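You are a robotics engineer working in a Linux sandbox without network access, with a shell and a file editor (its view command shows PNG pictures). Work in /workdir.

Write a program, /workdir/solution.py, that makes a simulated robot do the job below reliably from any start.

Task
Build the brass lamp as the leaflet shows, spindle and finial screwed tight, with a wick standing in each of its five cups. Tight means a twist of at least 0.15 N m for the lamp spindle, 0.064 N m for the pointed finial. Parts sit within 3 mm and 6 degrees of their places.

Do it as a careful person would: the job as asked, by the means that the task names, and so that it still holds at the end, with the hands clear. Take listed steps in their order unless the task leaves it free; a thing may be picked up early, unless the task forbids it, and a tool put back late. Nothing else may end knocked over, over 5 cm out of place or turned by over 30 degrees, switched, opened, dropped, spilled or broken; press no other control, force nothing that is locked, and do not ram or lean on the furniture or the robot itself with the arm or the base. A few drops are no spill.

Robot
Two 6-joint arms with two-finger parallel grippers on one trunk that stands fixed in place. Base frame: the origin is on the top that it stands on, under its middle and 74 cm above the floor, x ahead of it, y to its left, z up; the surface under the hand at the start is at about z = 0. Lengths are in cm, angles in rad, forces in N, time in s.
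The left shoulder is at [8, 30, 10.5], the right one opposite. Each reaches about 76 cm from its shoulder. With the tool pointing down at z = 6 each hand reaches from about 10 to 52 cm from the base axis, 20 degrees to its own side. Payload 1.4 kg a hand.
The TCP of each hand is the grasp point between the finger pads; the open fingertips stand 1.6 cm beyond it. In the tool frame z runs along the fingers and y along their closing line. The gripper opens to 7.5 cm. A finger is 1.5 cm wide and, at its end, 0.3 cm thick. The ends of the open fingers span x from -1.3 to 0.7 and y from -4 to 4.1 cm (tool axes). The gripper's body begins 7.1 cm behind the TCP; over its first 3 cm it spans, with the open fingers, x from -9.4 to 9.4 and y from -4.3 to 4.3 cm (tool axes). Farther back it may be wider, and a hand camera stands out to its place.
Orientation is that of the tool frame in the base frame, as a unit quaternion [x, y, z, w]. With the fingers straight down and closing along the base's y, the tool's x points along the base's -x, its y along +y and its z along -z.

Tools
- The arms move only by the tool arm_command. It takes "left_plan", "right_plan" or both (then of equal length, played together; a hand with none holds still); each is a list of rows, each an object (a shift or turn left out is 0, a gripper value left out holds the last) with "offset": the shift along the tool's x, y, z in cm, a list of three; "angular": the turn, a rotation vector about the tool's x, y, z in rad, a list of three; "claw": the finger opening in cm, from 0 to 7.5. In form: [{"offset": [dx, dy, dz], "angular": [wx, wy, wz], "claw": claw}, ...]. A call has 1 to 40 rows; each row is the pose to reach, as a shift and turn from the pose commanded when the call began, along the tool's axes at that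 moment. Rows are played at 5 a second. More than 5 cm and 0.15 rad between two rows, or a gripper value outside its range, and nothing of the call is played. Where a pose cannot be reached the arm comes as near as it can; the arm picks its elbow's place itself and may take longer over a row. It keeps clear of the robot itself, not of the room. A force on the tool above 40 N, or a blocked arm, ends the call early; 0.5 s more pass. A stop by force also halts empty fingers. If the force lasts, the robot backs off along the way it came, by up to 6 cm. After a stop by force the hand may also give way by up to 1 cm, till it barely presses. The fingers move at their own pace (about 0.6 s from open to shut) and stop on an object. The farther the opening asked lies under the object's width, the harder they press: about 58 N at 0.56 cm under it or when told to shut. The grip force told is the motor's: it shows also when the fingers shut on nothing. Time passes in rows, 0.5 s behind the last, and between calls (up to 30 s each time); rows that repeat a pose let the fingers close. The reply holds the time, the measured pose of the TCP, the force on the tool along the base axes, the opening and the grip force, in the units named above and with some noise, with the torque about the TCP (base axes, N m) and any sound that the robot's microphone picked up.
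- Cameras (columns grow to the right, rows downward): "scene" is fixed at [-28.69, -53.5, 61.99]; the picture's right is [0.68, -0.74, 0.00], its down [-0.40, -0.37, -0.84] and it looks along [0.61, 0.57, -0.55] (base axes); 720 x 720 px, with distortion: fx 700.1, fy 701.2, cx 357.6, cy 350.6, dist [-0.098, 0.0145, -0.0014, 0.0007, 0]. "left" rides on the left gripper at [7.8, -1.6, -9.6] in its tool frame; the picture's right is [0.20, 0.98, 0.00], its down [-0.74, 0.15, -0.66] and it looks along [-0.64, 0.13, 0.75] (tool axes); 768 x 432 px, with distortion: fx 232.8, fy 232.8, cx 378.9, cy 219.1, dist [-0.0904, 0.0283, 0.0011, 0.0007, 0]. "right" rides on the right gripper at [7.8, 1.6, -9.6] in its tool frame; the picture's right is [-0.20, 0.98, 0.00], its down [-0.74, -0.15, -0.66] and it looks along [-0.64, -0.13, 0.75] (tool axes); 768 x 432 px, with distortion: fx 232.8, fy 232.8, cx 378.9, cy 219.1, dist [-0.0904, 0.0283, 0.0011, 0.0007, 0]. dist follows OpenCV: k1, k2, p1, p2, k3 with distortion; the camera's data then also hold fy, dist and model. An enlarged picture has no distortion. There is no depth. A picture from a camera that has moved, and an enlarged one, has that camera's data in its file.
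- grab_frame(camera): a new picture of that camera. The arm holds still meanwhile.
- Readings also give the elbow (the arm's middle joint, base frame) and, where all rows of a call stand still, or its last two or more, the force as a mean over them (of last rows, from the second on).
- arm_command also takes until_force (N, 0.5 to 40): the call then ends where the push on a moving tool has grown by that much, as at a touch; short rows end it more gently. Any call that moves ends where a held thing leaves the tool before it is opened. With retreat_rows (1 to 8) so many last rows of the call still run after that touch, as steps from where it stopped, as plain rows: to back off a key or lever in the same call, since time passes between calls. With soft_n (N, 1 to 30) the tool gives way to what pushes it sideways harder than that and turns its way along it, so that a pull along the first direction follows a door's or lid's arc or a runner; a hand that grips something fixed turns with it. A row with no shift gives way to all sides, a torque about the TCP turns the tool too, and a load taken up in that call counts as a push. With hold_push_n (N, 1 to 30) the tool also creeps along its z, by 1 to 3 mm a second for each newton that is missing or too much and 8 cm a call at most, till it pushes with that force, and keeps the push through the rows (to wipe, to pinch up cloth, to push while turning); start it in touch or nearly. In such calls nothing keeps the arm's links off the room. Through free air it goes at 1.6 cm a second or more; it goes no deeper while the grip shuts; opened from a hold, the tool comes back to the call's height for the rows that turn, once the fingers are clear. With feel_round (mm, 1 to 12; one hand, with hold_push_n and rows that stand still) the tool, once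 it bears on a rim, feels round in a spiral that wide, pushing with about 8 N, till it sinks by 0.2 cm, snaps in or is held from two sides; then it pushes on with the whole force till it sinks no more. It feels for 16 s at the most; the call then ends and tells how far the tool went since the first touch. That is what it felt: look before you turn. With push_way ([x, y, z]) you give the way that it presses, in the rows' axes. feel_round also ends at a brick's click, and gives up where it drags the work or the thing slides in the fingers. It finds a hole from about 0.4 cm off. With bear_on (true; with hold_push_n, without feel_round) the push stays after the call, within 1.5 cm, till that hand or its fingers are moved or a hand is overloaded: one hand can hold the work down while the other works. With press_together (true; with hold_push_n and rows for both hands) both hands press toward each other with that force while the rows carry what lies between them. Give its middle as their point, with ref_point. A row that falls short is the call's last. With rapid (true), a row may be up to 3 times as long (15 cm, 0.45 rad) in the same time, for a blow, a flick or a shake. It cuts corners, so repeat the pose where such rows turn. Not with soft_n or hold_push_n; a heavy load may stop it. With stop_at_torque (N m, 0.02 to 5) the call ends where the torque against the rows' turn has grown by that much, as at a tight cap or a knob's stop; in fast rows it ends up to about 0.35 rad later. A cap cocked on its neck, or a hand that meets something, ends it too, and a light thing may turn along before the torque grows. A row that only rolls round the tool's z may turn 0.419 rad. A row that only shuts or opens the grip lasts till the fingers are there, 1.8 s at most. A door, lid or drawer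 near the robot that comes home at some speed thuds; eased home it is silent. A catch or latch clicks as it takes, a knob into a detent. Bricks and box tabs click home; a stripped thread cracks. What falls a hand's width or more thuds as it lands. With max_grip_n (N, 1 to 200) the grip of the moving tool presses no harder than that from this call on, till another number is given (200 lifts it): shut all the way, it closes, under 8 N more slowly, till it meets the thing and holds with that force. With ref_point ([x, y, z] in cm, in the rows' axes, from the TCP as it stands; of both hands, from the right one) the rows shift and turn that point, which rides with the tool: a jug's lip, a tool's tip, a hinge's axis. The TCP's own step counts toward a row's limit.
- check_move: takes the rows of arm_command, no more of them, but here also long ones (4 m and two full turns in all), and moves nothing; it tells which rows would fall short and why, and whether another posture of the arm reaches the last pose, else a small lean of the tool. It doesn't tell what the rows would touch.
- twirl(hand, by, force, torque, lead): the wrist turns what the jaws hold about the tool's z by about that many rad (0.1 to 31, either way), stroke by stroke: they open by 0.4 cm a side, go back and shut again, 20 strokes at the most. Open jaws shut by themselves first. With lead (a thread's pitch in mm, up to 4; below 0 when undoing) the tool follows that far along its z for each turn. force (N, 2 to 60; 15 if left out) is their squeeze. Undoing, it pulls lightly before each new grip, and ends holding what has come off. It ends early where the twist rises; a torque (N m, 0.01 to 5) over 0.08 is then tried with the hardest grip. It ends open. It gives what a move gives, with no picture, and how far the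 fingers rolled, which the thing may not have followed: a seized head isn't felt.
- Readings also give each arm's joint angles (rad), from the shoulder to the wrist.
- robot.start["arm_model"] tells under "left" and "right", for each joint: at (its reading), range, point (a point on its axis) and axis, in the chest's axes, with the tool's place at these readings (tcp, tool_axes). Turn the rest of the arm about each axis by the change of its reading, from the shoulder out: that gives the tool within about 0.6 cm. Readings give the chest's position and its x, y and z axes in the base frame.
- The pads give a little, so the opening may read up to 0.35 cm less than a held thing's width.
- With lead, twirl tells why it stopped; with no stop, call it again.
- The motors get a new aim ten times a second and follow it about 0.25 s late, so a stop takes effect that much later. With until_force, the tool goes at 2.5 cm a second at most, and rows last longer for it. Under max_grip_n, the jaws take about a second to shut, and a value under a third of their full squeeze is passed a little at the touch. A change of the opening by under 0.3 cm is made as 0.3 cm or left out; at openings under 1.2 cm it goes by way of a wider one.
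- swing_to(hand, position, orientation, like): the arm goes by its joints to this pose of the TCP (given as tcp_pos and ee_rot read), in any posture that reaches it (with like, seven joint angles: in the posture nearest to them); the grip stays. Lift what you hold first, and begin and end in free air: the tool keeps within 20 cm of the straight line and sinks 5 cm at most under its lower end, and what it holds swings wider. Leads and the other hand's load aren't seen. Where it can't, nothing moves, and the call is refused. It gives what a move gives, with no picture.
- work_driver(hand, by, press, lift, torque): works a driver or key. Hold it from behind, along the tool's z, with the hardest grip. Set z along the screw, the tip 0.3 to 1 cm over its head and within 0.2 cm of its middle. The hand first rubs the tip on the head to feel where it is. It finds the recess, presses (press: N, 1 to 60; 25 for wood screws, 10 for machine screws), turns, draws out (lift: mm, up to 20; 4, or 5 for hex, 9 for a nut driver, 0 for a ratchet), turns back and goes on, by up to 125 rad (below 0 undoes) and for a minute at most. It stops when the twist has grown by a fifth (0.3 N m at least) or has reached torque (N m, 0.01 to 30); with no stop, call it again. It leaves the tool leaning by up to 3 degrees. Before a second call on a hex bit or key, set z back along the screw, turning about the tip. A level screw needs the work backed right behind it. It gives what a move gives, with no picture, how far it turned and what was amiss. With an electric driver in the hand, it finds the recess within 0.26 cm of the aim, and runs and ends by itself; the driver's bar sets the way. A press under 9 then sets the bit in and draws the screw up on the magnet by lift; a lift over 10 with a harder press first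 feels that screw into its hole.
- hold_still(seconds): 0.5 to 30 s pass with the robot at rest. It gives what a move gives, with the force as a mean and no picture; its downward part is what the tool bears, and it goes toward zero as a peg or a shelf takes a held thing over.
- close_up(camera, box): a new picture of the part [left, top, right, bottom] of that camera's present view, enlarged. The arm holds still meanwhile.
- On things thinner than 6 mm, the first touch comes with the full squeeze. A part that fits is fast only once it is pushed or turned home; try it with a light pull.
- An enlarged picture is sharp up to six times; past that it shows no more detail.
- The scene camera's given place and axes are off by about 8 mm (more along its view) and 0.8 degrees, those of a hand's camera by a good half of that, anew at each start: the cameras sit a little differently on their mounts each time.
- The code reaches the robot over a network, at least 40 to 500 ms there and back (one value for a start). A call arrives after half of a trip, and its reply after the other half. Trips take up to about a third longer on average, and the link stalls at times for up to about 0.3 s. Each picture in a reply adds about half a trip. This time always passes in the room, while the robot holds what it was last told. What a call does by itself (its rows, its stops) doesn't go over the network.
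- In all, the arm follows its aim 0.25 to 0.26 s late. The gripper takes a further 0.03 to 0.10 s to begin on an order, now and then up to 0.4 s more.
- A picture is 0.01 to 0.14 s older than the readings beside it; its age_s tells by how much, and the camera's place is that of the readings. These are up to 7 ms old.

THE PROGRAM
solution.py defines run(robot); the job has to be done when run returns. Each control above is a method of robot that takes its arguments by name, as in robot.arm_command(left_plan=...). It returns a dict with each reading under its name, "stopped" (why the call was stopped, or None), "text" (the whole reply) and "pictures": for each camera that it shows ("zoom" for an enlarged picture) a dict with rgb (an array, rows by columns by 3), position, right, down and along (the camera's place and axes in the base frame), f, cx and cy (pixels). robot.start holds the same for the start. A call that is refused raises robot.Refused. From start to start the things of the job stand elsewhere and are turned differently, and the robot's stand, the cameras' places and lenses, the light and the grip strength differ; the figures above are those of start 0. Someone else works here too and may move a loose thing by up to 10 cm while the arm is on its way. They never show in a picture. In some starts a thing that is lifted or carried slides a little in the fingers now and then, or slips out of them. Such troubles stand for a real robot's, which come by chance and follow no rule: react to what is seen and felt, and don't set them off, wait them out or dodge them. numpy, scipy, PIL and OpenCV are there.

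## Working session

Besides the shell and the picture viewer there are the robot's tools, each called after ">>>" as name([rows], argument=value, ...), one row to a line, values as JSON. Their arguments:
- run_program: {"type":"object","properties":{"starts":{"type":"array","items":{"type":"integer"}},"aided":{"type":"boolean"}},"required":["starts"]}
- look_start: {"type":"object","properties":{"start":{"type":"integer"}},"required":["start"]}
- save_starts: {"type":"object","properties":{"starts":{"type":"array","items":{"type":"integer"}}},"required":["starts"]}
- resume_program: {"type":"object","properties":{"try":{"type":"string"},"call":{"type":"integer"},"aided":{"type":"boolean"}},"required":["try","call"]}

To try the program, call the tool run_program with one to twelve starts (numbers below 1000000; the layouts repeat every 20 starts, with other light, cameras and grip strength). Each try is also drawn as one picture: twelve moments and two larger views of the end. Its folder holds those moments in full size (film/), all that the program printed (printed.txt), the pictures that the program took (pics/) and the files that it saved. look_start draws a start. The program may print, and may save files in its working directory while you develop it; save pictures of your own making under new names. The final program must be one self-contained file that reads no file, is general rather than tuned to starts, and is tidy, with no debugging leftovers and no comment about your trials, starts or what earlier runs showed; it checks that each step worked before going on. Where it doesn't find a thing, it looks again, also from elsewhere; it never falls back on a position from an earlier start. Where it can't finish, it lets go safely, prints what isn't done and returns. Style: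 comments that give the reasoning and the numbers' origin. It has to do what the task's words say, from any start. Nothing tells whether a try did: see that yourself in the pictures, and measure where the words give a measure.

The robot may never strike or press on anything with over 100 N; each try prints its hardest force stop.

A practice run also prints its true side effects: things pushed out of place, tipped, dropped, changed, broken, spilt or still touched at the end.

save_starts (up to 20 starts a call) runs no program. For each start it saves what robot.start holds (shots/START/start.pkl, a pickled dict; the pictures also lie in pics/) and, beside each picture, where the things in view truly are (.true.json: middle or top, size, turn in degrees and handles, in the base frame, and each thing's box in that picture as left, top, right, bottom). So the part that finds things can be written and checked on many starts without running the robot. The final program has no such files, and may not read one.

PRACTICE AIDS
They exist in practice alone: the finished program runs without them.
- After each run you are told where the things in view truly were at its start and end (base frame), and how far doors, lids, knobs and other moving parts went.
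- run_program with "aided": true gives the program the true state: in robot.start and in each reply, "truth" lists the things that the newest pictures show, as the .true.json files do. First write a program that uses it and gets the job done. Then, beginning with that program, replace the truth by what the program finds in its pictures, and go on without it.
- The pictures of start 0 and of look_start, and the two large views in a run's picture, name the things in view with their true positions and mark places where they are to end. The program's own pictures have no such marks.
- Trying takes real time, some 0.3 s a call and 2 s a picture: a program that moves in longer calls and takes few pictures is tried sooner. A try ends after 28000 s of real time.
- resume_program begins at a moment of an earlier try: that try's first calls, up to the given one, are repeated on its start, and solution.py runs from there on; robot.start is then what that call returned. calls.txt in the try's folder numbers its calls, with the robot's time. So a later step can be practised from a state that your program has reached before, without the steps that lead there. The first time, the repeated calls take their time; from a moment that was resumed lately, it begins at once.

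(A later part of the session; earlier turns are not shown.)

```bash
            for above in heights:
                found = self.inspect(arms, part, above, turned_by)
                self.note("seated", part.shape.name, found)
                if found and found[1][2] < max(heights) + 0.3 and norm(found[1][:2]) < (0.4 if part.shape is WICK else 0.3) and found[2] < 6:
                    return found
        raise Gone(part)

    def sweep(self, arm, kind, place, tilt):
        """The headings between which the hand can swing round a part on the lamp, the higher first."""
        space, middle, ends = self.own_space(arm, kind.width + 1.2), arm.bearing(place), []
        for way in (1, -1):
            turn = 0.0
            while turn < 1.1 and space.least([grip_pose(kind, place + z * UP, middle + way * (turn + 0.1), tilt) for z in (0.25, 0.9)]) > 0.3:
                turn += 0.05
            ends.append(middle + way * turn)
        return ends

    def stroke(self, arm, kind, place, tilt, headings, grip, advance):
        """Grips at the first heading and swings round the part's axis to the second, so that the part
        turns clockwise, and lets go. Gives the twist read at the end."""
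        def arc(first, last, drop):
            return [grip_pose(kind, place - w * drop * UP, first + w * (last - first), tilt) for w in np.linspace(0, 1, 12)[1:]]
        back = arc(headings[0] + wrap(heading_of(arm.goal) - headings[0]), headings[0], 0.0)
        arm.bias = np.zeros(6)
        self.move(arm, *back)
        self.trim(arm, PAD, apply(back[-1], PAD), 0.15)
        self.jaws(arm, 0.0, grip)
        gripped = abs(arm.gap - kind.width) < 0.5
        if gripped:
            self.move(arm, *arc(*headings, advance))
        twist = arm.torque[2]
        self.note("stroke", grip, arm.pose[:3, 3] - arm.goal[:3, 3], arm.force, twist, arm.gap)
        self.jaws(arm, kind.width + 1.1)
        if not gripped:
            raise Trouble("the %s is not between the fingers" % kind.name)
        return twist

    def screw(self, part):
        """Screws a part that stands on its stud down, and tightens it."""
        arm, kind, thread = self.worker, part.shape, THREADS[part.shape]
        heights = thread.run, thread.run / 2, 0.0
        gap = max(self.locate(part, heights)[1][2], 0.0)
        seat = apply(self.foot, part.place)
        tilt = max(np.radians([38, 42, 46, 50, 54]), key=lambda tilt: -np.diff(self.sweep(arm, kind, seat, tilt))[0] - abs(tilt - 0.8))
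        high, low = self.sweep(arm, kind, seat, tilt)
        middle = (high + low) / 2
        self.note("sweep", np.degrees([tilt, high, low]))
        self.watch(arm, [grip_pose(kind, seat, heading, tilt) for heading in (high, low, middle)])
        self.jaws(arm, kind.width + 1.6, 200)
        self.travel(arm, grip_pose(kind, seat + (gap + 1.0) * UP - 3.5 * flat(middle), middle, tilt))
        for back in (1.0, 0.0):
            found = self.inspect([arm, self.other(arm)], part, gap)
            if found is None:
                raise Trouble("the %s is not seen on its thread" % kind.name)
            self.correct(arm, grip_pose(kind, found[0] - back * flat(middle), middle, tilt))
        seat = found[0] - gap * UP
        advance, free = thread.pitch * (high - low) / (2 * np.pi), []
        for _ in range(14):
            for _ in range(int(np.clip(gap / advance, 2, 6))):
                free.append(self.stroke(arm, kind, seat + gap * UP, tilt, (high, low), RUNNING_GRIP, advance))
                gap = max(gap - advance, 0.0)
            found = self.inspect([self.other(arm)], part, gap)
            self.note("gap", gap, found)
            gap = gap if found is None else max(found[1][2], 0.0)
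            if gap < 0.1:
                break
        rest = np.median(free[:10])  # what the joints' friction reads as
        for _ in range(12):
            if self.stroke(arm, kind, seat, tilt, (high, low), thread.grips[0], 0.05) - rest > 0.0095 * thread.grips[0] / 2:
                break
        for grip in thread.grips[1:]:
            twists = [self.stroke(arm, kind, seat, tilt, (middle + 0.25, middle - 0.25), grip, 0.1) - rest for _ in range(2)]
            if min(twists) > 1.25 * thread.twist + 0.02:
                break
        else:
            raise Trouble("the %s does not get tight" % kind.name)
        self.note("tight", kind.name, rest, twists)
        self.retreat(arm)

    def free_hands(self, part):
        """After a trouble: empties the hands safely and takes them clear. Gives where a part was lost, if one was."""
        for arm in (self.left, self.right):
            if arm.held:
                place = apply(arm.pose, arm.held.place)
                off = place - apply(self.foot, self.entry(part))
                entered = norm(off[:2]) < 0.5 and off[2] < -0.45
                if not entered and not self.lost(arm):
                    self.retreat(arm)
                    return self.set_down(arm, arm.base + 28 * flat(0.0))
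                if arm.held.shape is part.shape and norm(off[:2]) < 1.5:
                    self.built.append(part)  # it may well be in its place; the next look tells
                self.let_go(arm)
                self.retreat(arm)
                return place
            if self.space(arm).least([arm.goal]) < 2.0:
                self.jaws(arm, min(arm.gap + 1.0, 7.5))
                self.retreat(arm)
        return None

    def recover(self, trouble, part):
        """Gets back to empty hands and a known room."""
        hint = None
        if isinstance(trouble, Gone):
            hint = apply(self.foot, part.place) if trouble.thing is part else trouble.thing.place
        lost_at = self.free_hands(part)
        if isinstance(trouble, Gone):
            (self.built if trouble.thing is part else self.loose).remove(trouble.thing)
        if isinstance(trouble, LampGone):
            self.find_lamp()
        self.search(hint if lost_at is None else lost_at)

    def mount(self, part):
        """Gets a part into its place on the lamp and makes sure of it, through whatever troubles come."""
        trouble = None
        for _ in range(8):
            try:
                if trouble:
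                    self.recover(trouble, part)
                if part not in self.built:
                    self.put_on(part)
                if part.shape in THREADS:
                    self.screw(part)
                # Tightening may have turned the dish; it looks the same every 72 degrees.
                return self.locate(part, turned_by=np.radians([0, -24, 24]) if part.shape in THREADS else (0.0,))
            except Trouble as new:
                self.note("TROUBLE", new)
                trouble = new
        raise trouble

    def build(self):
        self.survey()
        self.search()
        self.note("SURVEYED", len(self.loose))
        for kind in STACK + [SPINDLE, FINIAL]:
            self.mount(Thing(kind, frame(self.seat() * UP)))
        floor = next(t for t in self.built if t.shape is OIL_DISH).place[2] + CUP_FLOOR
        # The farthest cup comes first, so that no hand has to reach over a wick.
        for cup in sorted(CUPS, key=lambda cup: -norm(apply(self.foot, [*cup, 0]) - self.right.base)):
            self.mount(Thing(WICK, frame([*cup, floor])))
        for arm in (self.right, self.left):
            self.park(arm)
        self.note("DONE")


def run(robot):
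    job = Job(robot)
    try:
        job.build()
    except Trouble as trouble:
        print("Not done:", trouble)
E
python3 - <<'E'
import sys; sys.path.insert(0,'/workdir/dev')
from sub import sub,cut
sub('src/50_survey.py','''    def first_looks(self, arm):
        views = []
        for ahead, out, z, heading, tilt in FIRST_LOOKS:''','''    def first_looks(self, arm, looks=FIRST_LOOKS):
        views = []
        for ahead, out, z, heading, tilt in looks:''')
sub('src/40_bench.py','''        self.foot, self.leaflet = None, None
''','''        self.foot, self.leaflet, self.worker = None, None, None
''')
sub('dev/logger.py','_run=run','''def _shown(self,views,things):
    ims=[]
    for v in views:
        im=v.rgb[:,:,::-1].astype(np.uint8).copy()
        for t in things:
            C=inverse(v.pose)@t.pose; p,n=outline(t.shape,C,v,80)
            if len(p):
                for u in v.pixels(flatten(apply(C,p))): cv2.circle(im,tuple((u*16).astype(int).tolist()),12,(0,255,0),-1,cv2.LINE_AA,4)
        ims.append(im[::-1,::-1])
    ims=ims[:len(ims)//2*2]
    cv2.imwrite('round_%04d.jpg'%len(LOG),np.vstack([np.hstack(ims[::2]),np.hstack(ims[1::2])]))
Body.shown=_shown
_run=run''')
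sub('dev/t11.py',"def inspect(s,arms,part,above=0,yaws=0): return np.array([0,0,above]),0","def inspect(s,arms,part,above=0,yaws=0): return apply(s.foot,part.place)+above*UP,np.array([0,0,above]),0\n    def look(s,*a): pass",
"def bring(s,arm,place):\n        h=super().bring(arm,place)","def bring(s,arm,part):\n        h=super().bring(arm,part)",
"if abs(target[2]-s.seat())<.01 and s.seat()>16:","if abs(target[2]-s.seat())<.01 and s.seat()>16 and arm.held.shape is not WICK:",
"if w[0]=='TROUBLE': s.out.append('TROUBLE %s'%w[1])","if w[0] in('TROUBLE','REARRANGE','BLOCKED'): s.out.append('%s %s'%w[:2])")
sub('dev/fake.py',"s.gap[h]-1.6/len(rows)","s.gap[h]")
sub('dev/t11.py',"if o==0: s.robot.gap[arm.side]=arm.gap=min(arm.gap+1.6,9)-(1.1 if arm.goal[2,3]>15 else 1.6); arm.torque=np.array([0,0,(f-7)*.02])","if o==0: s.robot.gap[arm.side]=arm.gap=2.5 if arm.goal[2,3]>15 else arm.gap-1.6")
E
export OMP_NUM_THREADS=1; (timeout 550 python3 dev/t11.py 15 3 0 & timeout 550 python3 dev/t11.py 10 13 1; wait) 2>&1 | tail -30
```

```text
15 31s sim 636 W drip -5/46 (4.3) bell -42/46 (1.7) vase -30/34 (2.1) W flut 19/34 (0.1) wide -14/34 (0.1) lotu -25/34 (0.1) W five -11/34 (0.2) W lamp -20/46 sweep t46 126 W poin 18/46 sweep t50 120 W ghee -71/34 >l-40 W ghee -10/34 >r38 ghee -26/34 >r33 ghee -41/34 >r45 ghee -41/34 >r36
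10 40s sim 624 W drip 9/46 (4.4) bell 16/46 (1.8) vase -5/34 (2.1) W flut 35/34 (0.2) wide 39/34 (0.2) lotu 4/34 (0.2) W five 20/42 (0.2) W lamp 61/46 sweep t54 108 W poin 32/46 sweep t54 91 W ghee -60/34 >l-23 ghee -64/34 W >l-60 W ghee 43/38 TROUBLE the ghee wick cannot be brought to its place as it is held ghee 22/38 TROUBLE the ghee wick cannot be brought to its place as it is held ghee -1/38 TROUBLE the ghee wick cannot be brought to its place as it is held TROUBLE the ghee wick is not found TROUBLE the ghee wick is not found TROUBLE the ghee wick is not found TROUBLE the ghee wick is not found TROUBLE the ghee wick is not found FAIL the ghee wick is not found
3 26s sim 632 W drip 8/46 (4.4) bell -17/46 (1.8) vase -19/34 (2.1) flut 41/34 (0.2) W wide 16/34 (0.2) lotu -11/34 (0.2) W five 0/34 (0.2) W lamp -11/46 sweep t46 126 W poin 28/46 sweep t50 120 W ghee -68/34 >l-38 W ghee 16/34 >r37 ghee -9/34 >r42 ghee -24/34 >r55 ghee -39/34 >r46
13 27s sim 628 W drip 4/46 (4.4) bell -32/46 (1.8) W vase -21/34 (2.1) flut 35/34 (0.2) wide 11/34 (0.2) lotu -15/34 (0.2) W five 0/34 (0.2) W lamp 59/46 sweep t46 126 W poin 29/46 sweep t50 120 ghee 41/29 >r45 ghee 20/34 >r35 ghee -3/34 >r48 ghee -17/34 >r63 ghee -34/34 >r54
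0 26s sim 631 W drip 8/46 (4.4) bell -12/46 (1.8) W vase -18/34 (2.1) W flut 31/34 (0.2) wide 21/34 (0.2) lotu -9/34 (0.2) W five 5/34 (0.2) W lamp 65/46 sweep t46 126 W poin 34/46 sweep t46 120 ghee 46/29 >r44 ghee 24/34 >r35 ghee 0/34 >r47 ghee -15/34 >r62 ghee -30/34 >r52
1 28s sim 640 W drip 8/46 (4.4) bell -17/46 (1.8) vase -19/34 (2.1) W flut 41/34 (0.2) wide 16/34 (0.2) lotu -12/34 (0.2) W five 0/34 (0.2) W lamp -21/46 sweep t46 126 W poin 30/46 sweep t54 120 W ghee -69/34 >l-36 W ghee 6/34 >r37 ghee -7/34 >r42 ghee -23/34 >r54 ghee -38/34 >r46
```

```bash
cd /workdir; wc -l src/*.py dev/*.py; cat dev/mk.sh; ls runs
```

```text
    11 src/00_head.py
   304 src/10_vision.py
   116 src/15_parts.py
   134 src/20_arm.py
   141 src/25_room.py
   170 src/30_motion.py
    83 src/40_bench.py
   329 src/50_survey.py
   247 src/60_work.py
   121 src/65_lamp.py
   320 src/70_job.py
    35 dev/aid.py
    60 dev/ba.py
    18 dev/cases.py
    17 dev/e1.py
    17 dev/e10.py
    41 dev/e2.py
    26 dev/e20.py
    23 dev/e3.py
    49 dev/e4.py
    38 dev/e5.py
    23 dev/e6.py
    17 dev/e7.py
    30 dev/e8.py
    10 dev/e9.py
     3 dev/env.py
     1 dev/err3.py
    25 dev/fake.py
    44 dev/fitk.py
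    26 dev/fr.py
    15 dev/fr2.py
    37 dev/kin0.py
    64 dev/lib0.py
    19 dev/load.py
    50 dev/logger.py
     9 dev/mont.py
    38 dev/off.py
    35 dev/rec.py
    37 dev/replay.py
    26 dev/sfm.py
     9 dev/sub.py
    52 dev/t1.py
    31 dev/t10.py
    52 dev/t11.py
    16 dev/t12.py
    18 dev/t13.py
    32 dev/t2.py
    39 dev/t3.py
    22 dev/t4.py
    33 dev/t5.py
    47 dev/t6.py
     6 dev/t7.py
    30 dev/t8.py
    36 dev/t9.py
     6 dev/tr.py
  3238 total
#!/bin/bash
cd /workdir; cat src/*.py "$@" dev/logger.py > solution.py; python3 -c "import ast;ast.parse(open('solution.py').read())"
002_start1
003_start3
004_start3
005_start3
006_start3
007_start3
008_start3
009_start3
010_start3
011_start3
012_start3
013_start0
013_start10
013_start12
013_start14
013_start15
013_start16
013_start18
013_start19
013_start2
013_start5
013_start6
013_start8
014_start1
014_start13
014_start15
014_start18
014_start4
014_start6
015_start0
015_start10
015_start13
015_start3
016_start3
```

```bash
cd /workdir; cat src/00_head.py src/10_vision.py src/15_parts.py
```

```text
import copy
import functools
import itertools

import cv2
import numpy as np
from scipy.optimize import linear_sum_assignment
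from scipy.spatial import ConvexHull
from scipy.spatial.distance import cdist
from scipy.spatial.transform import Rotation

# --------------------------------------------------------------------------- small geometry
UP = np.array([0.0, 0.0, 1.0])


def rot(vector):
    return cv2.Rodrigues(np.asarray(vector, float))[0]


def rotvec(matrix):
    return Rotation.from_matrix(matrix).as_rotvec()


def norm(v):
    return float(np.linalg.norm(v))


def frame(p=(0, 0, 0), R=None):
    T = np.eye(4)
    T[:3, 3] = p
    if R is not None:
        T[:3, :3] = R
    return T


def inverse(T):
    return frame(-T[:3, :3].T @ T[:3, 3], T[:3, :3].T)


def apply(T, points):
    return np.asarray(points, float) @ T[:3, :3].T + T[:3, 3]


def nudge(x):
    """The frame of a small shift x[:3] and turn x[3:]."""
    return frame(x[:3], rot(x[3:6]))


def shifted(T, shift):
    return frame(T[:3, 3] + shift, T[:3, :3])


def turned(T, vector, about):
    """T turned by a rotation vector of the base frame about a point."""
    R = rot(vector)
    return frame(about + R @ (T[:3, 3] - about), R @ T[:3, :3])


def lean(T):
    """Degrees between a frame's z and the vertical."""
    return float(np.degrees(np.arccos(np.clip(T[2, 2], -1, 1))))


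# --------------------------------------------------------------------------- shapes and pictures
class Shape:
    """A union of convex solids, with the weights of log(R, G, B) that make it stand out from its
    surroundings (None for a mirror-like thing, whose edges may have either sign)."""

    def __init__(self, solids, tint):
        self.solids = [np.asarray(s, float) for s in solids]
        self.tint = None if tint is None else np.array(tint, np.float32)
        self.points = np.vstack(self.solids)
        self.radius = float(np.hypot(self.points[:, 0], self.points[:, 1]).max())
        self.height = float(self.points[:, 2].max())
        self.middle = (self.points.min(0) + self.points.max(0)) / 2
        self.bound = float(np.linalg.norm(self.points - self.middle, axis=1).max())
        self.faces = None

    def hides(self, eye, points, grow=0.07):
        """Which of the points (own frame) lie behind or in the shape, grown a little, as seen from eye."""
        ways = points - eye
        nearest = np.clip(ways @ (self.middle - eye) / (ways ** 2).sum(1), 0, 1)
        near = np.linalg.norm(eye + nearest[:, None] * ways - self.middle, axis=1) < self.bound + grow
        hidden = np.zeros(len(points), bool)
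        if near.any():
            if self.faces is None:
                self.faces = [np.unique(ConvexHull(s).equations.round(4), axis=0) for s in self.solids]
            for faces in self.faces:
                rate = ways[near] @ faces[:, :3].T + 1e-12
                crossing = (grow - faces[:, 3] - faces[:, :3] @ eye) / rate
                enters, leaves = np.where(rate < 0, crossing, 0).max(1), np.where(rate > 0, crossing, 1).min(1)
                hidden[near] |= np.maximum(enters, 0) < np.minimum(leaves, 1)
        return hidden


def lathe(profile, sides=48, at=(0.0, 0.0)):
    """The convex solids of a turned part from its (radius, height) profile, bottom to top."""
    a = np.arange(sides) * 2 * np.pi / sides
    rings = [np.c_[at[0] + r * np.cos(a), at[1] + r * np.sin(a), np.full(sides, z)] for r, z in profile]
    solids, first = [], 0
    for i in range(1, len(profile)):
        if i + 1 < len(profile):
            u, v = np.subtract(profile[i], profile[i - 1]), np.subtract(profile[i + 1], profile[i])
            if u[0] * v[1] - u[1] * v[0] >= 0:  # still convex here
                continue
        if profile[i][1] > profile[first][1]:
            solids.append(np.vstack(rings[first:i + 1]))
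        first = i
    return solids


class View:
    """A picture with its lens and the pose of its camera."""

    def __init__(self, picture, pose):
        self.rgb = np.ascontiguousarray(picture["rgb"][:, :, :3]).astype(np.float32)
        self.smooth = cv2.GaussianBlur(self.rgb, (0, 0), 0.7)
        self.size = np.array(self.rgb.shape[1::-1])
        self.f = np.array([picture["f"], picture.get("fy", picture["f"])], float)
        self.c = np.array([picture["cx"], picture["cy"]], float) - 0.5  # a pixel's middle lies at its index + 0.5
        self.dist = np.array(picture.get("dist", np.zeros(5)), float)
        self.pose = pose
        self.blinds = []  # (shape, its pose in the camera's frame) of what may hide other things
        self.plain = 0.0  # the weight of edges that lack a thing's tint

    def contrast(self, drop, tint):
        """The strength of an edge across which log(R, G, B) drops by so much, from inside to outside."""
        size = np.linalg.norm(drop, axis=-1)
        return 0.7 * size if tint is None else np.maximum(drop @ tint, 0) + self.plain * size

    def pixels(self, xy):
        k1, k2, p1, p2, k3 = self.dist
        x, y = xy[..., 0], xy[..., 1]
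        r2 = x * x + y * y
        k = 1 + r2 * (k1 + r2 * (k2 + r2 * k3))
        return np.stack([x * k + 2 * p1 * x * y + p2 * (r2 + 2 * x * x),
                         y * k + p1 * (r2 + 2 * y * y) + 2 * p2 * x * y], -1) * self.f + self.c

    def rays(self, uv):
        K = np.array([[self.f[0], 0, self.c[0]], [0, self.f[1], self.c[1]], [0, 0, 1]])
        xy = cv2.undistortPointsIter(np.asarray(uv, float).reshape(-1, 1, 2), K, self.dist, None, None, (3, 30, 1e-9))
        return np.c_[xy[:, 0], np.ones(len(xy))] @ self.pose[:3, :3].T

    def project(self, points):
        return self.pixels(flatten(apply(inverse(self.pose), points)))

    def holds(self, uv, margin=2):
        return ((uv > margin) & (uv < self.size - 1 - margin)).all(-1)

    def shows(self, seen, blinds, grow=0.07):
        """Which points, given in the camera's frame, are in the picture and not hidden."""
        xy = flatten(seen)
        keep = (seen[:, 2] > 1) & (np.abs(xy) < 2.2).all(1) & self.holds(self.pixels(xy), 3)
        for blind, pose in blinds:
            if keep.any():
                back = inverse(pose)
                keep[keep] = ~blind.hides(back[:3, 3], apply(back, seen[keep]), grow)
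        return keep


def flatten(points):
    return points[..., :2] / np.maximum(points[..., 2:], 0.5)


def hull(xy):
    """Indices of a convex hull's corners, and its sides' outward normals and offsets."""
    index = cv2.convexHull((xy * 1000).astype(np.float32), returnPoints=False)[:, 0]
    side = np.roll(xy[index], -1, 0) - xy[index]
    normal = np.c_[side[:, 1], -side[:, 0]] / np.maximum(np.linalg.norm(side, axis=1), 1e-12)[:, None]
    return index, normal, (normal * xy[index]).sum(1)


def outline(shape, in_camera, view, count=160, blinds=()):
    """Evenly spread points of a shape's outline (its own frame) that the view shows, with their
    outward normals in the picture."""
    flats = [flatten(apply(in_camera, s)) for s in shape.solids]
    hulls = [hull(xy) for xy in flats]
    whole = np.vstack(flats)
    step = max(np.ptp(np.clip(whole, -2, 2), axis=0).sum() * 2 / count, 1.5 / view.f[0])
    points, normals = [], []
    for i, (index, normal, _) in enumerate(hulls):
        ends = shape.solids[i][np.r_[index, index[0]]]
        depth = np.maximum(apply(in_camera, ends)[:, 2], 0.5)
        run = np.r_[0, np.cumsum(np.linalg.norm(np.diff(flats[i][np.r_[index, index[0]]], axis=0), axis=1))]
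        s = np.arange(step / 2, run[-1], step)
        k = np.searchsorted(run, s) - 1
        w = (s - run[k]) / (run[k + 1] - run[k])
        w = w * depth[k] / (w * depth[k] + (1 - w) * depth[k + 1])
        p, n = ends[k] + w[:, None] * (ends[k + 1] - ends[k]), normal[k]
        outside = flatten(apply(in_camera, p)) + n * 1.5 / view.f[0]
        keep = np.ones(len(p), bool)
        for j, (_, a, b) in enumerate(hulls):
            if j != i:
                keep &= (outside @ a.T - b).max(1) > 0
        points.append(p[keep])
        normals.append(n[keep])
    points, normals = np.vstack(points), np.vstack(normals)
    others = [(blind, pose) for blind, pose in view.blinds + list(blinds)
              if blind is not shape or norm(pose[:3, 3] - in_camera[:3, 3]) > 2.5]
    # No edge is to be found before a thing of the same colour either, so those rays are drawn out.
    alike = [(blind, pose) for blind, pose in others if shape.tint is not None and np.array_equal(blind.tint, shape.tint)]
    seen = apply(in_camera, points)
    keep = view.shows(seen, [pair for pair in others if not any(pair is same for same in alike)])
    keep[keep] = view.shows(3 * seen[keep], alike)
    return points[keep], normals[keep]


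def edge_strength(view, tint, xy, normals, reach):
    """Across each outline point, one pixel apart out to reach: colours and strength of edge."""
    steps = np.arange(-reach - 3, reach + 4) / view.f[0]
    along = np.c_[-normals[:, 1], normals[:, 0]] / view.f[0]
    colours = 0
    for side in (-1, 0, 1):
        uv = view.pixels((xy + side * along)[:, None] + normals[:, None] * steps[:, None]).astype(np.float32)
        colours = colours + cv2.remap(view.smooth, uv[..., 0], uv[..., 1], cv2.INTER_LINEAR, borderMode=cv2.BORDER_REPLICATE) / 3
    logs = np.log(colours + 12)  # the 12 keeps the grain of dark places down
    drop = (logs[:, 1:-5] + logs[:, 2:-4] - logs[:, 4:-2] - logs[:, 5:-1]) / 2
    return colours, view.contrast(drop, tint)


def find_edges(view, tint, xy, normals, reach):
    """How far out along each normal (pixels) the edge lies, and how clear it is (0 to 1)."""
    colours, strength = edge_strength(view, tint, xy, normals, reach)
    offsets = np.arange(-reach, reach + 1)
    rows = np.arange(len(xy))[:, None]
    peak = np.argmax(np.sqrt(strength) * (1 - 0.5 * (offsets / reach) ** 2), 1)
    # The edge lies where the colour is half way from inside to outside; logs would bias it.
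    near = colours[rows, peak[:, None] + np.arange(7)]
    change = near[:, 6] - near[:, 0]
    rise = np.maximum((np.diff(near, axis=1) * change[:, None]).sum(2), 0) ** 2 + 1e-9
    offset = offsets[peak] + (rise * (np.arange(6) - 2.5)).sum(1) / rise.sum(1)
    return offset, np.clip((strength[rows[:, 0], peak] - 0.04) / 0.12, 0, 1)


def best_shift(view, shape, in_camera, reach, blinds=()):
    """The turn of the line of sight, up to reach (rad), that lays the outline best on the
    picture's edges. Gives the moved pose and the mean strength of those edges."""
    points, normals = outline(shape, in_camera, view, 120, blinds)
    if len(points) < 8:
        return in_camera, 0.0
    xy = flatten(apply(in_camera, points))
    step = max(reach / 16, 1 / view.f[0])
    grid = np.arange(-reach, reach + step / 2, step)
    shifts = np.stack(np.meshgrid(grid, grid), -1).reshape(-1, 2)
    logs = np.log(cv2.GaussianBlur(view.rgb, (0, 0), 0.6 * step * view.f[0]) + 12)
    moved = xy + shifts[:, None]
    inner, outer = (view.pixels(moved + side * step * normals).astype(np.float32) for side in (-1, 1))
    drop = (cv2.remap(logs, inner[..., 0], inner[..., 1], cv2.INTER_LINEAR, borderMode=cv2.BORDER_REPLICATE)
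            - cv2.remap(logs, outer[..., 0], outer[..., 1], cv2.INTER_LINEAR, borderMode=cv2.BORDER_REPLICATE))
    score = np.tanh(view.contrast(drop, shape.tint) / 0.25).mean(1)
    best = int(np.argmax(score - 0.05 * (shifts ** 2).sum(1) / reach ** 2))
    middle = apply(in_camera, points).mean(0)
    return shifted(in_camera, np.r_[shifts[best], 0] * middle[2]), float(score[best])


class Fit:
    """Moves parameters x until the outlines of shapes lie on the edges in pictures.

    sights: (view, shape) pairs; poses(x): each shape's pose in its camera's frame; spread: how far
    each parameter is expected to lie from prior; reaches: the search width of each round, in pixels.
    Afterwards support tells for each sight which share of its outline has a clear edge close by."""

    def __init__(self, sights, poses, prior, spread, reaches=(12, 8, 5, 3, 3), x=None, blinds=None, count=160):
        prior, spread = np.array(prior, float), np.array(spread, float)
        x = prior.copy() if x is None else np.array(x, float)
        for reach in reaches:
            now = np.array(poses(x))
            moved = np.array([poses(x + step) for step in np.eye(len(x)) * 1e-5])
            rates = (moved - now)[:, :, :3] / 1e-5
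            rows, misses, weights, owners = [], [], [], []
            for k, (view, shape) in enumerate(sights):
                points, normals = outline(shape, now[k], view, count, blinds(x, k) if blinds else ())
                if not len(points):
                    continue
                seen = apply(now[k], points)
                xy = flatten(seen)
                miss, weight = find_edges(view, shape.tint, xy, normals, reach)
                slope = np.c_[normals, -(normals * xy).sum(1)] * view.f[0] / seen[:, 2:]
                rows.append(np.einsum("ni,pij,nj->np", slope, rates[:, k], np.c_[points, np.ones(len(points))], optimize=True))
                misses.append(miss)
                weights.append(weight)
                owners.append(np.full(len(miss), k))
            if not rows:
                rows, misses, weights, owners = [np.zeros((0, len(x)))], [np.zeros(0)], [np.zeros(0)], [np.zeros(0, int)]
            J, miss, weight, owner = np.vstack(rows), np.hstack(misses), np.hstack(weights), np.hstack(owners)
            step = np.zeros(len(x))
            for width in (1.0, 0.6, 0.4, 0.3):
                scale = max(width * reach, 1.0)
                # Neighbouring points err together, so each counts as if it were good to 2 pixels only.
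                w = weight / (1 + ((miss - J @ step) / scale) ** 2) ** 2 / max(2.0, scale) ** 2
                H = (J.T * w) @ J + np.diag(spread ** -2.0)
                step = np.linalg.solve(H, (J.T * w) @ miss + (prior - x) / spread ** 2)
            x = x + step
        left = miss - J @ step
        good = weight * (np.abs(left) < 2.0)
        self.x = x
        self.points = np.bincount(owner, minlength=len(sights))
        self.support = np.bincount(owner, good, len(sights)) / np.maximum(self.points, 1)
        self.share = float(good.sum() / max(len(good), 40))  # of all outlines; a few points prove nothing


def best_fit(fits, enough=0.85):
    """The best supported of several fits. A later one has to be clearly better than an earlier one."""
    best = None
    for fit in fits:
        if best is None or fit.share > best.share + 0.03:
            best = fit
        if best.share > enough:
            break
    return best


# In an enlarged picture a millimetre is about 10 pixels. The narrow search is the safer where
# things are as expected, the wide one finds them from 4 mm off.
NARROW, WIDE = (20, 14, 10, 7, 5, 4), (40, 28, 18, 12, 8, 5, 4)
# --------------------------------------------------------------------------- the parts
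# Profiles are (radius, height) in cm, measured from enlarged pictures of the parts.
BRASS = (0, 1, -1)  # brass takes the blue out of whatever it mirrors, even of the red tray
COTTON = (-0.7, 0.3, 0.7)  # less red than tray, wood or brass, even in the hand's shadow
RED = (0.6, -1.2, 0.6)
DARK = (-0.5, -0.5, -0.5)


class Kind(Shape):
    """A part of the lamp. It is gripped where it is width across, with the fingertips tip over its
    underside and squeeze N; the next part comes to rest rise over its underside."""

    def __init__(self, name, solids, width, tip, rise=None, squeeze=30.0, tint=BRASS):
        super().__init__(solids, tint)
        self.name, self.width, self.tip, self.squeeze = name, width, tip, squeeze
        self.rise = self.height if rise is None else rise
        radii, z = np.hypot(self.points[:, 0], self.points[:, 1]), self.points[:, 2]
        widest = z[radii > self.radius - 0.07]
        self.waist = float(np.clip(0.25 * widest.min() + 0.75 * widest.max(), 0.4, self.height - 0.4))  # gripped when fallen over
        self.centre = UP * np.average(z, weights=radii ** 1.5)  # of mass, roughly
        self.same_both_ways = np.allclose(np.sort(z), np.sort(self.height - z))

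    def resting(self, place, axes):
        """The pose, turned by axes, with its centre over a place and its lowest point at that height."""
        return frame(np.r_[(place - axes @ self.centre)[:2], place[2] - (self.points @ axes[2]).min()], axes)

    def leans(self):
        """The angles from upright at which it can lie still: its centre is lower there than within 9 degrees."""
        angles = np.radians(np.arange(-9, 190, 3))
        heights = [apply(self.resting(np.zeros(3), rot([0, a, 0])), self.centre)[2] for a in angles]
        return [angles[k] for k in range(3, len(angles) - 3) if heights[k] == min(heights[k - 3:k + 4])
                and (angles[k] < 1.6 or not self.same_both_ways)]


CUPS = 5.24 * np.c_[np.cos(np.arange(5) * 0.4 * np.pi), np.sin(np.arange(5) * 0.4 * np.pi)]
CUP_FLOOR, CUP_RIM = 0.65, 1.4
DRIP_DISH = Kind("drip dish", lathe([(1.05, 0), (3.5, 0.3), (4.97, 0.6), (4.98, 0.85)]) + lathe([(1.05, 0), (1.05, 1.6)]), 2.1, 0.7)
BELL = Kind("bell piece", lathe([(2.2, 0), (2.2, 0.4), (1.81, 1.26), (1.05, 1.87), (1.1, 1.87), (1.1, 2.2)]), 2.2, 1.68)
VASE = Kind("vase piece", lathe([(1.05, 0), (1.6, 0.62), (1.63, 1.36), (0.72, 2.71), (1.09, 2.88), (1.09, 3.2)]), 3.25, 0.45)
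BALL = Kind("fluted ball", lathe([(0.9, 0), (1.42, 0.4), (1.57, 0.8), (1.57, 1.2), (1.42, 1.6), (0.9, 2.0)]), 3.15, 0.35)
RING = Kind("wide ring", lathe([(1.0, 0), (2.49, 0.23), (2.49, 0.97), (1.0, 1.2)]), 5.0, 0.25)
LOTUS = Kind("lotus piece", lathe([(1.2, 0), (1.2, 0.3), (0.9, 0.58), (1.9, 1.48), (2.05, 2.2)]), 4.1, 1.25)
OIL_DISH = Kind("five-cup oil dish", lathe([(2.3, 0), (4.22, 0.79), (4.23, 1.0)]) + lathe([(1.05, 0), (1.05, 1.4)])
                + [s for cup in CUPS for s in lathe([(0.9, 0.4), (1.2, 0.82), (1.31, CUP_RIM)], 24, cup)], 2.1, 0.62)
SPINDLE = Kind("lamp spindle", lathe([(1.09, 0), (1.24, 0.29), (1.24, 1.74), (0.89, 3.4)]) + lathe([(0.27, 3.0), (0.27, 4.2), (0.2, 4.3)]), 2.5, 0.35, 3.4)
FINIAL = Kind("pointed finial", lathe([(0.9, 0), (1.24, 0.6), (1.24, 1.6), (0.1, 4.0)]), 2.5, 0.4)
# A wick is soft, and soft things dent from 7 N on.
WICK = Kind("ghee wick", lathe([(0.8, 0), (0.8, 1.15), (0.73, 1.3), (0.26, 1.76), (0.11, 3.0)], 24), 1.6, 0.6, squeeze=4.0, tint=COTTON)
STACK = [DRIP_DISH, BELL, VASE, BALL, RING, LOTUS, OIL_DISH]  # the leaflet's steps 2 to 8
ALL_PARTS = STACK + [SPINDLE, FINIAL] + [WICK] * 5

FOOT = Shape(lathe([(5.6, 0), (5.6, 0.42), (5.1, 0.55), (5.0, 0.93), (3.86, 1.9), (1.9, 2.75), (1.1, 3.2)]), BRASS)
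ROD_TOP = 18.4


@functools.cache
def rod(low):
    """The part of the rod that is bare. It mirrors the room, so it has no colour of its own."""
    return Shape(lathe([(0.4, min(low, ROD_TOP - 0.2)), (0.4, ROD_TOP - 0.1), (0.3, ROD_TOP)], 24), None)


TRAY_HALF, TRAY_FLOOR, TRAY_RIM = np.array([11.0, 13.5]), 0.4, 1.2


def tray_shape(corner=1.6):
    a = (np.arange(4)[:, None] + np.linspace(0, 1, 7)).ravel() * np.pi / 2
    middles = np.repeat([(1, 1), (-1, 1), (-1, -1), (1, -1)], 7, 0) * (TRAY_HALF - corner)
    return Shape([np.vstack([np.c_[middles + (corner - inset) * np.c_[np.cos(a), np.sin(a)], np.full(len(a), z)]
                             for inset, z in ((0.35, 0), (0, 0.9), (0.08, 1.1), (0.25, TRAY_RIM))])], RED)


TRAY = tray_shape()

# A finger's sections in tool axes: z, x of its two edges, y of its two faces beyond half the opening.
FINGER = np.array([(1.6, -0.35, 0.2, 0.03, 0.19), (1.49, -0.41, 0.7, 0.0, 0.28), (-1.18, -2.85, 0.7, 0.07, 0.77),
                   (-3.0, -4.6, 0.7, 0.21, 1.52), (-5.0, -7.65, 0.7, 0.29, 2.38), (-7.1, -9.4, 0.7, 0.3, 3.4)])
FINGERTIP = np.array([(0.7, 0.0, 1.5), (0.2, 0.0, 1.6), (-0.4, 0.0, 1.55)])  # its corners
PAD = np.array([0.05, 0.0, 0.95])  # the point that is laid on a part's axis


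def fingers(gap, grow=0.0):
    """The convex solids of both fingers."""
    sections = [np.array([[x0, inner, z], [x1, inner, z], [x1, outer, z], [x0, min(outer, inner + 0.5), z]])
                for z, x0, x1, inner, outer in FINGER]
    solids = [np.vstack(pair) + [0, gap / 2, 0] for pair in zip(sections, sections[1:])]
    solids = [s + grow * np.sign(s - s.mean(0)) for s in solids]
    return solids + [s * [1, -1, 1] for s in solids]


def gripper(gap, grow=0.0):
    """The fingers, and a box round the body behind them."""
    body = [[x, y, z] for x in (-9.4, 0.7) for y in (-gap / 2 - 3.6, gap / 2 + 3.6) for z in (-6.4, -10.0)]
    return Shape(fingers(gap, grow) + [body], DARK)


class Thing:
    """Something in the room; pose is that of the middle of its underside."""

    def __init__(self, shape, pose):
        self.shape, self.pose = shape, pose

    @property
    def place(self):
        return self.pose[:3, 3]

    @property
    def points(self):
        return apply(self.pose, self.shape.points)

    @property
    def middle(self):
        return apply(self.pose, self.shape.middle)

    @property
    def upright(self):
        return lean(self.pose) < 12
```

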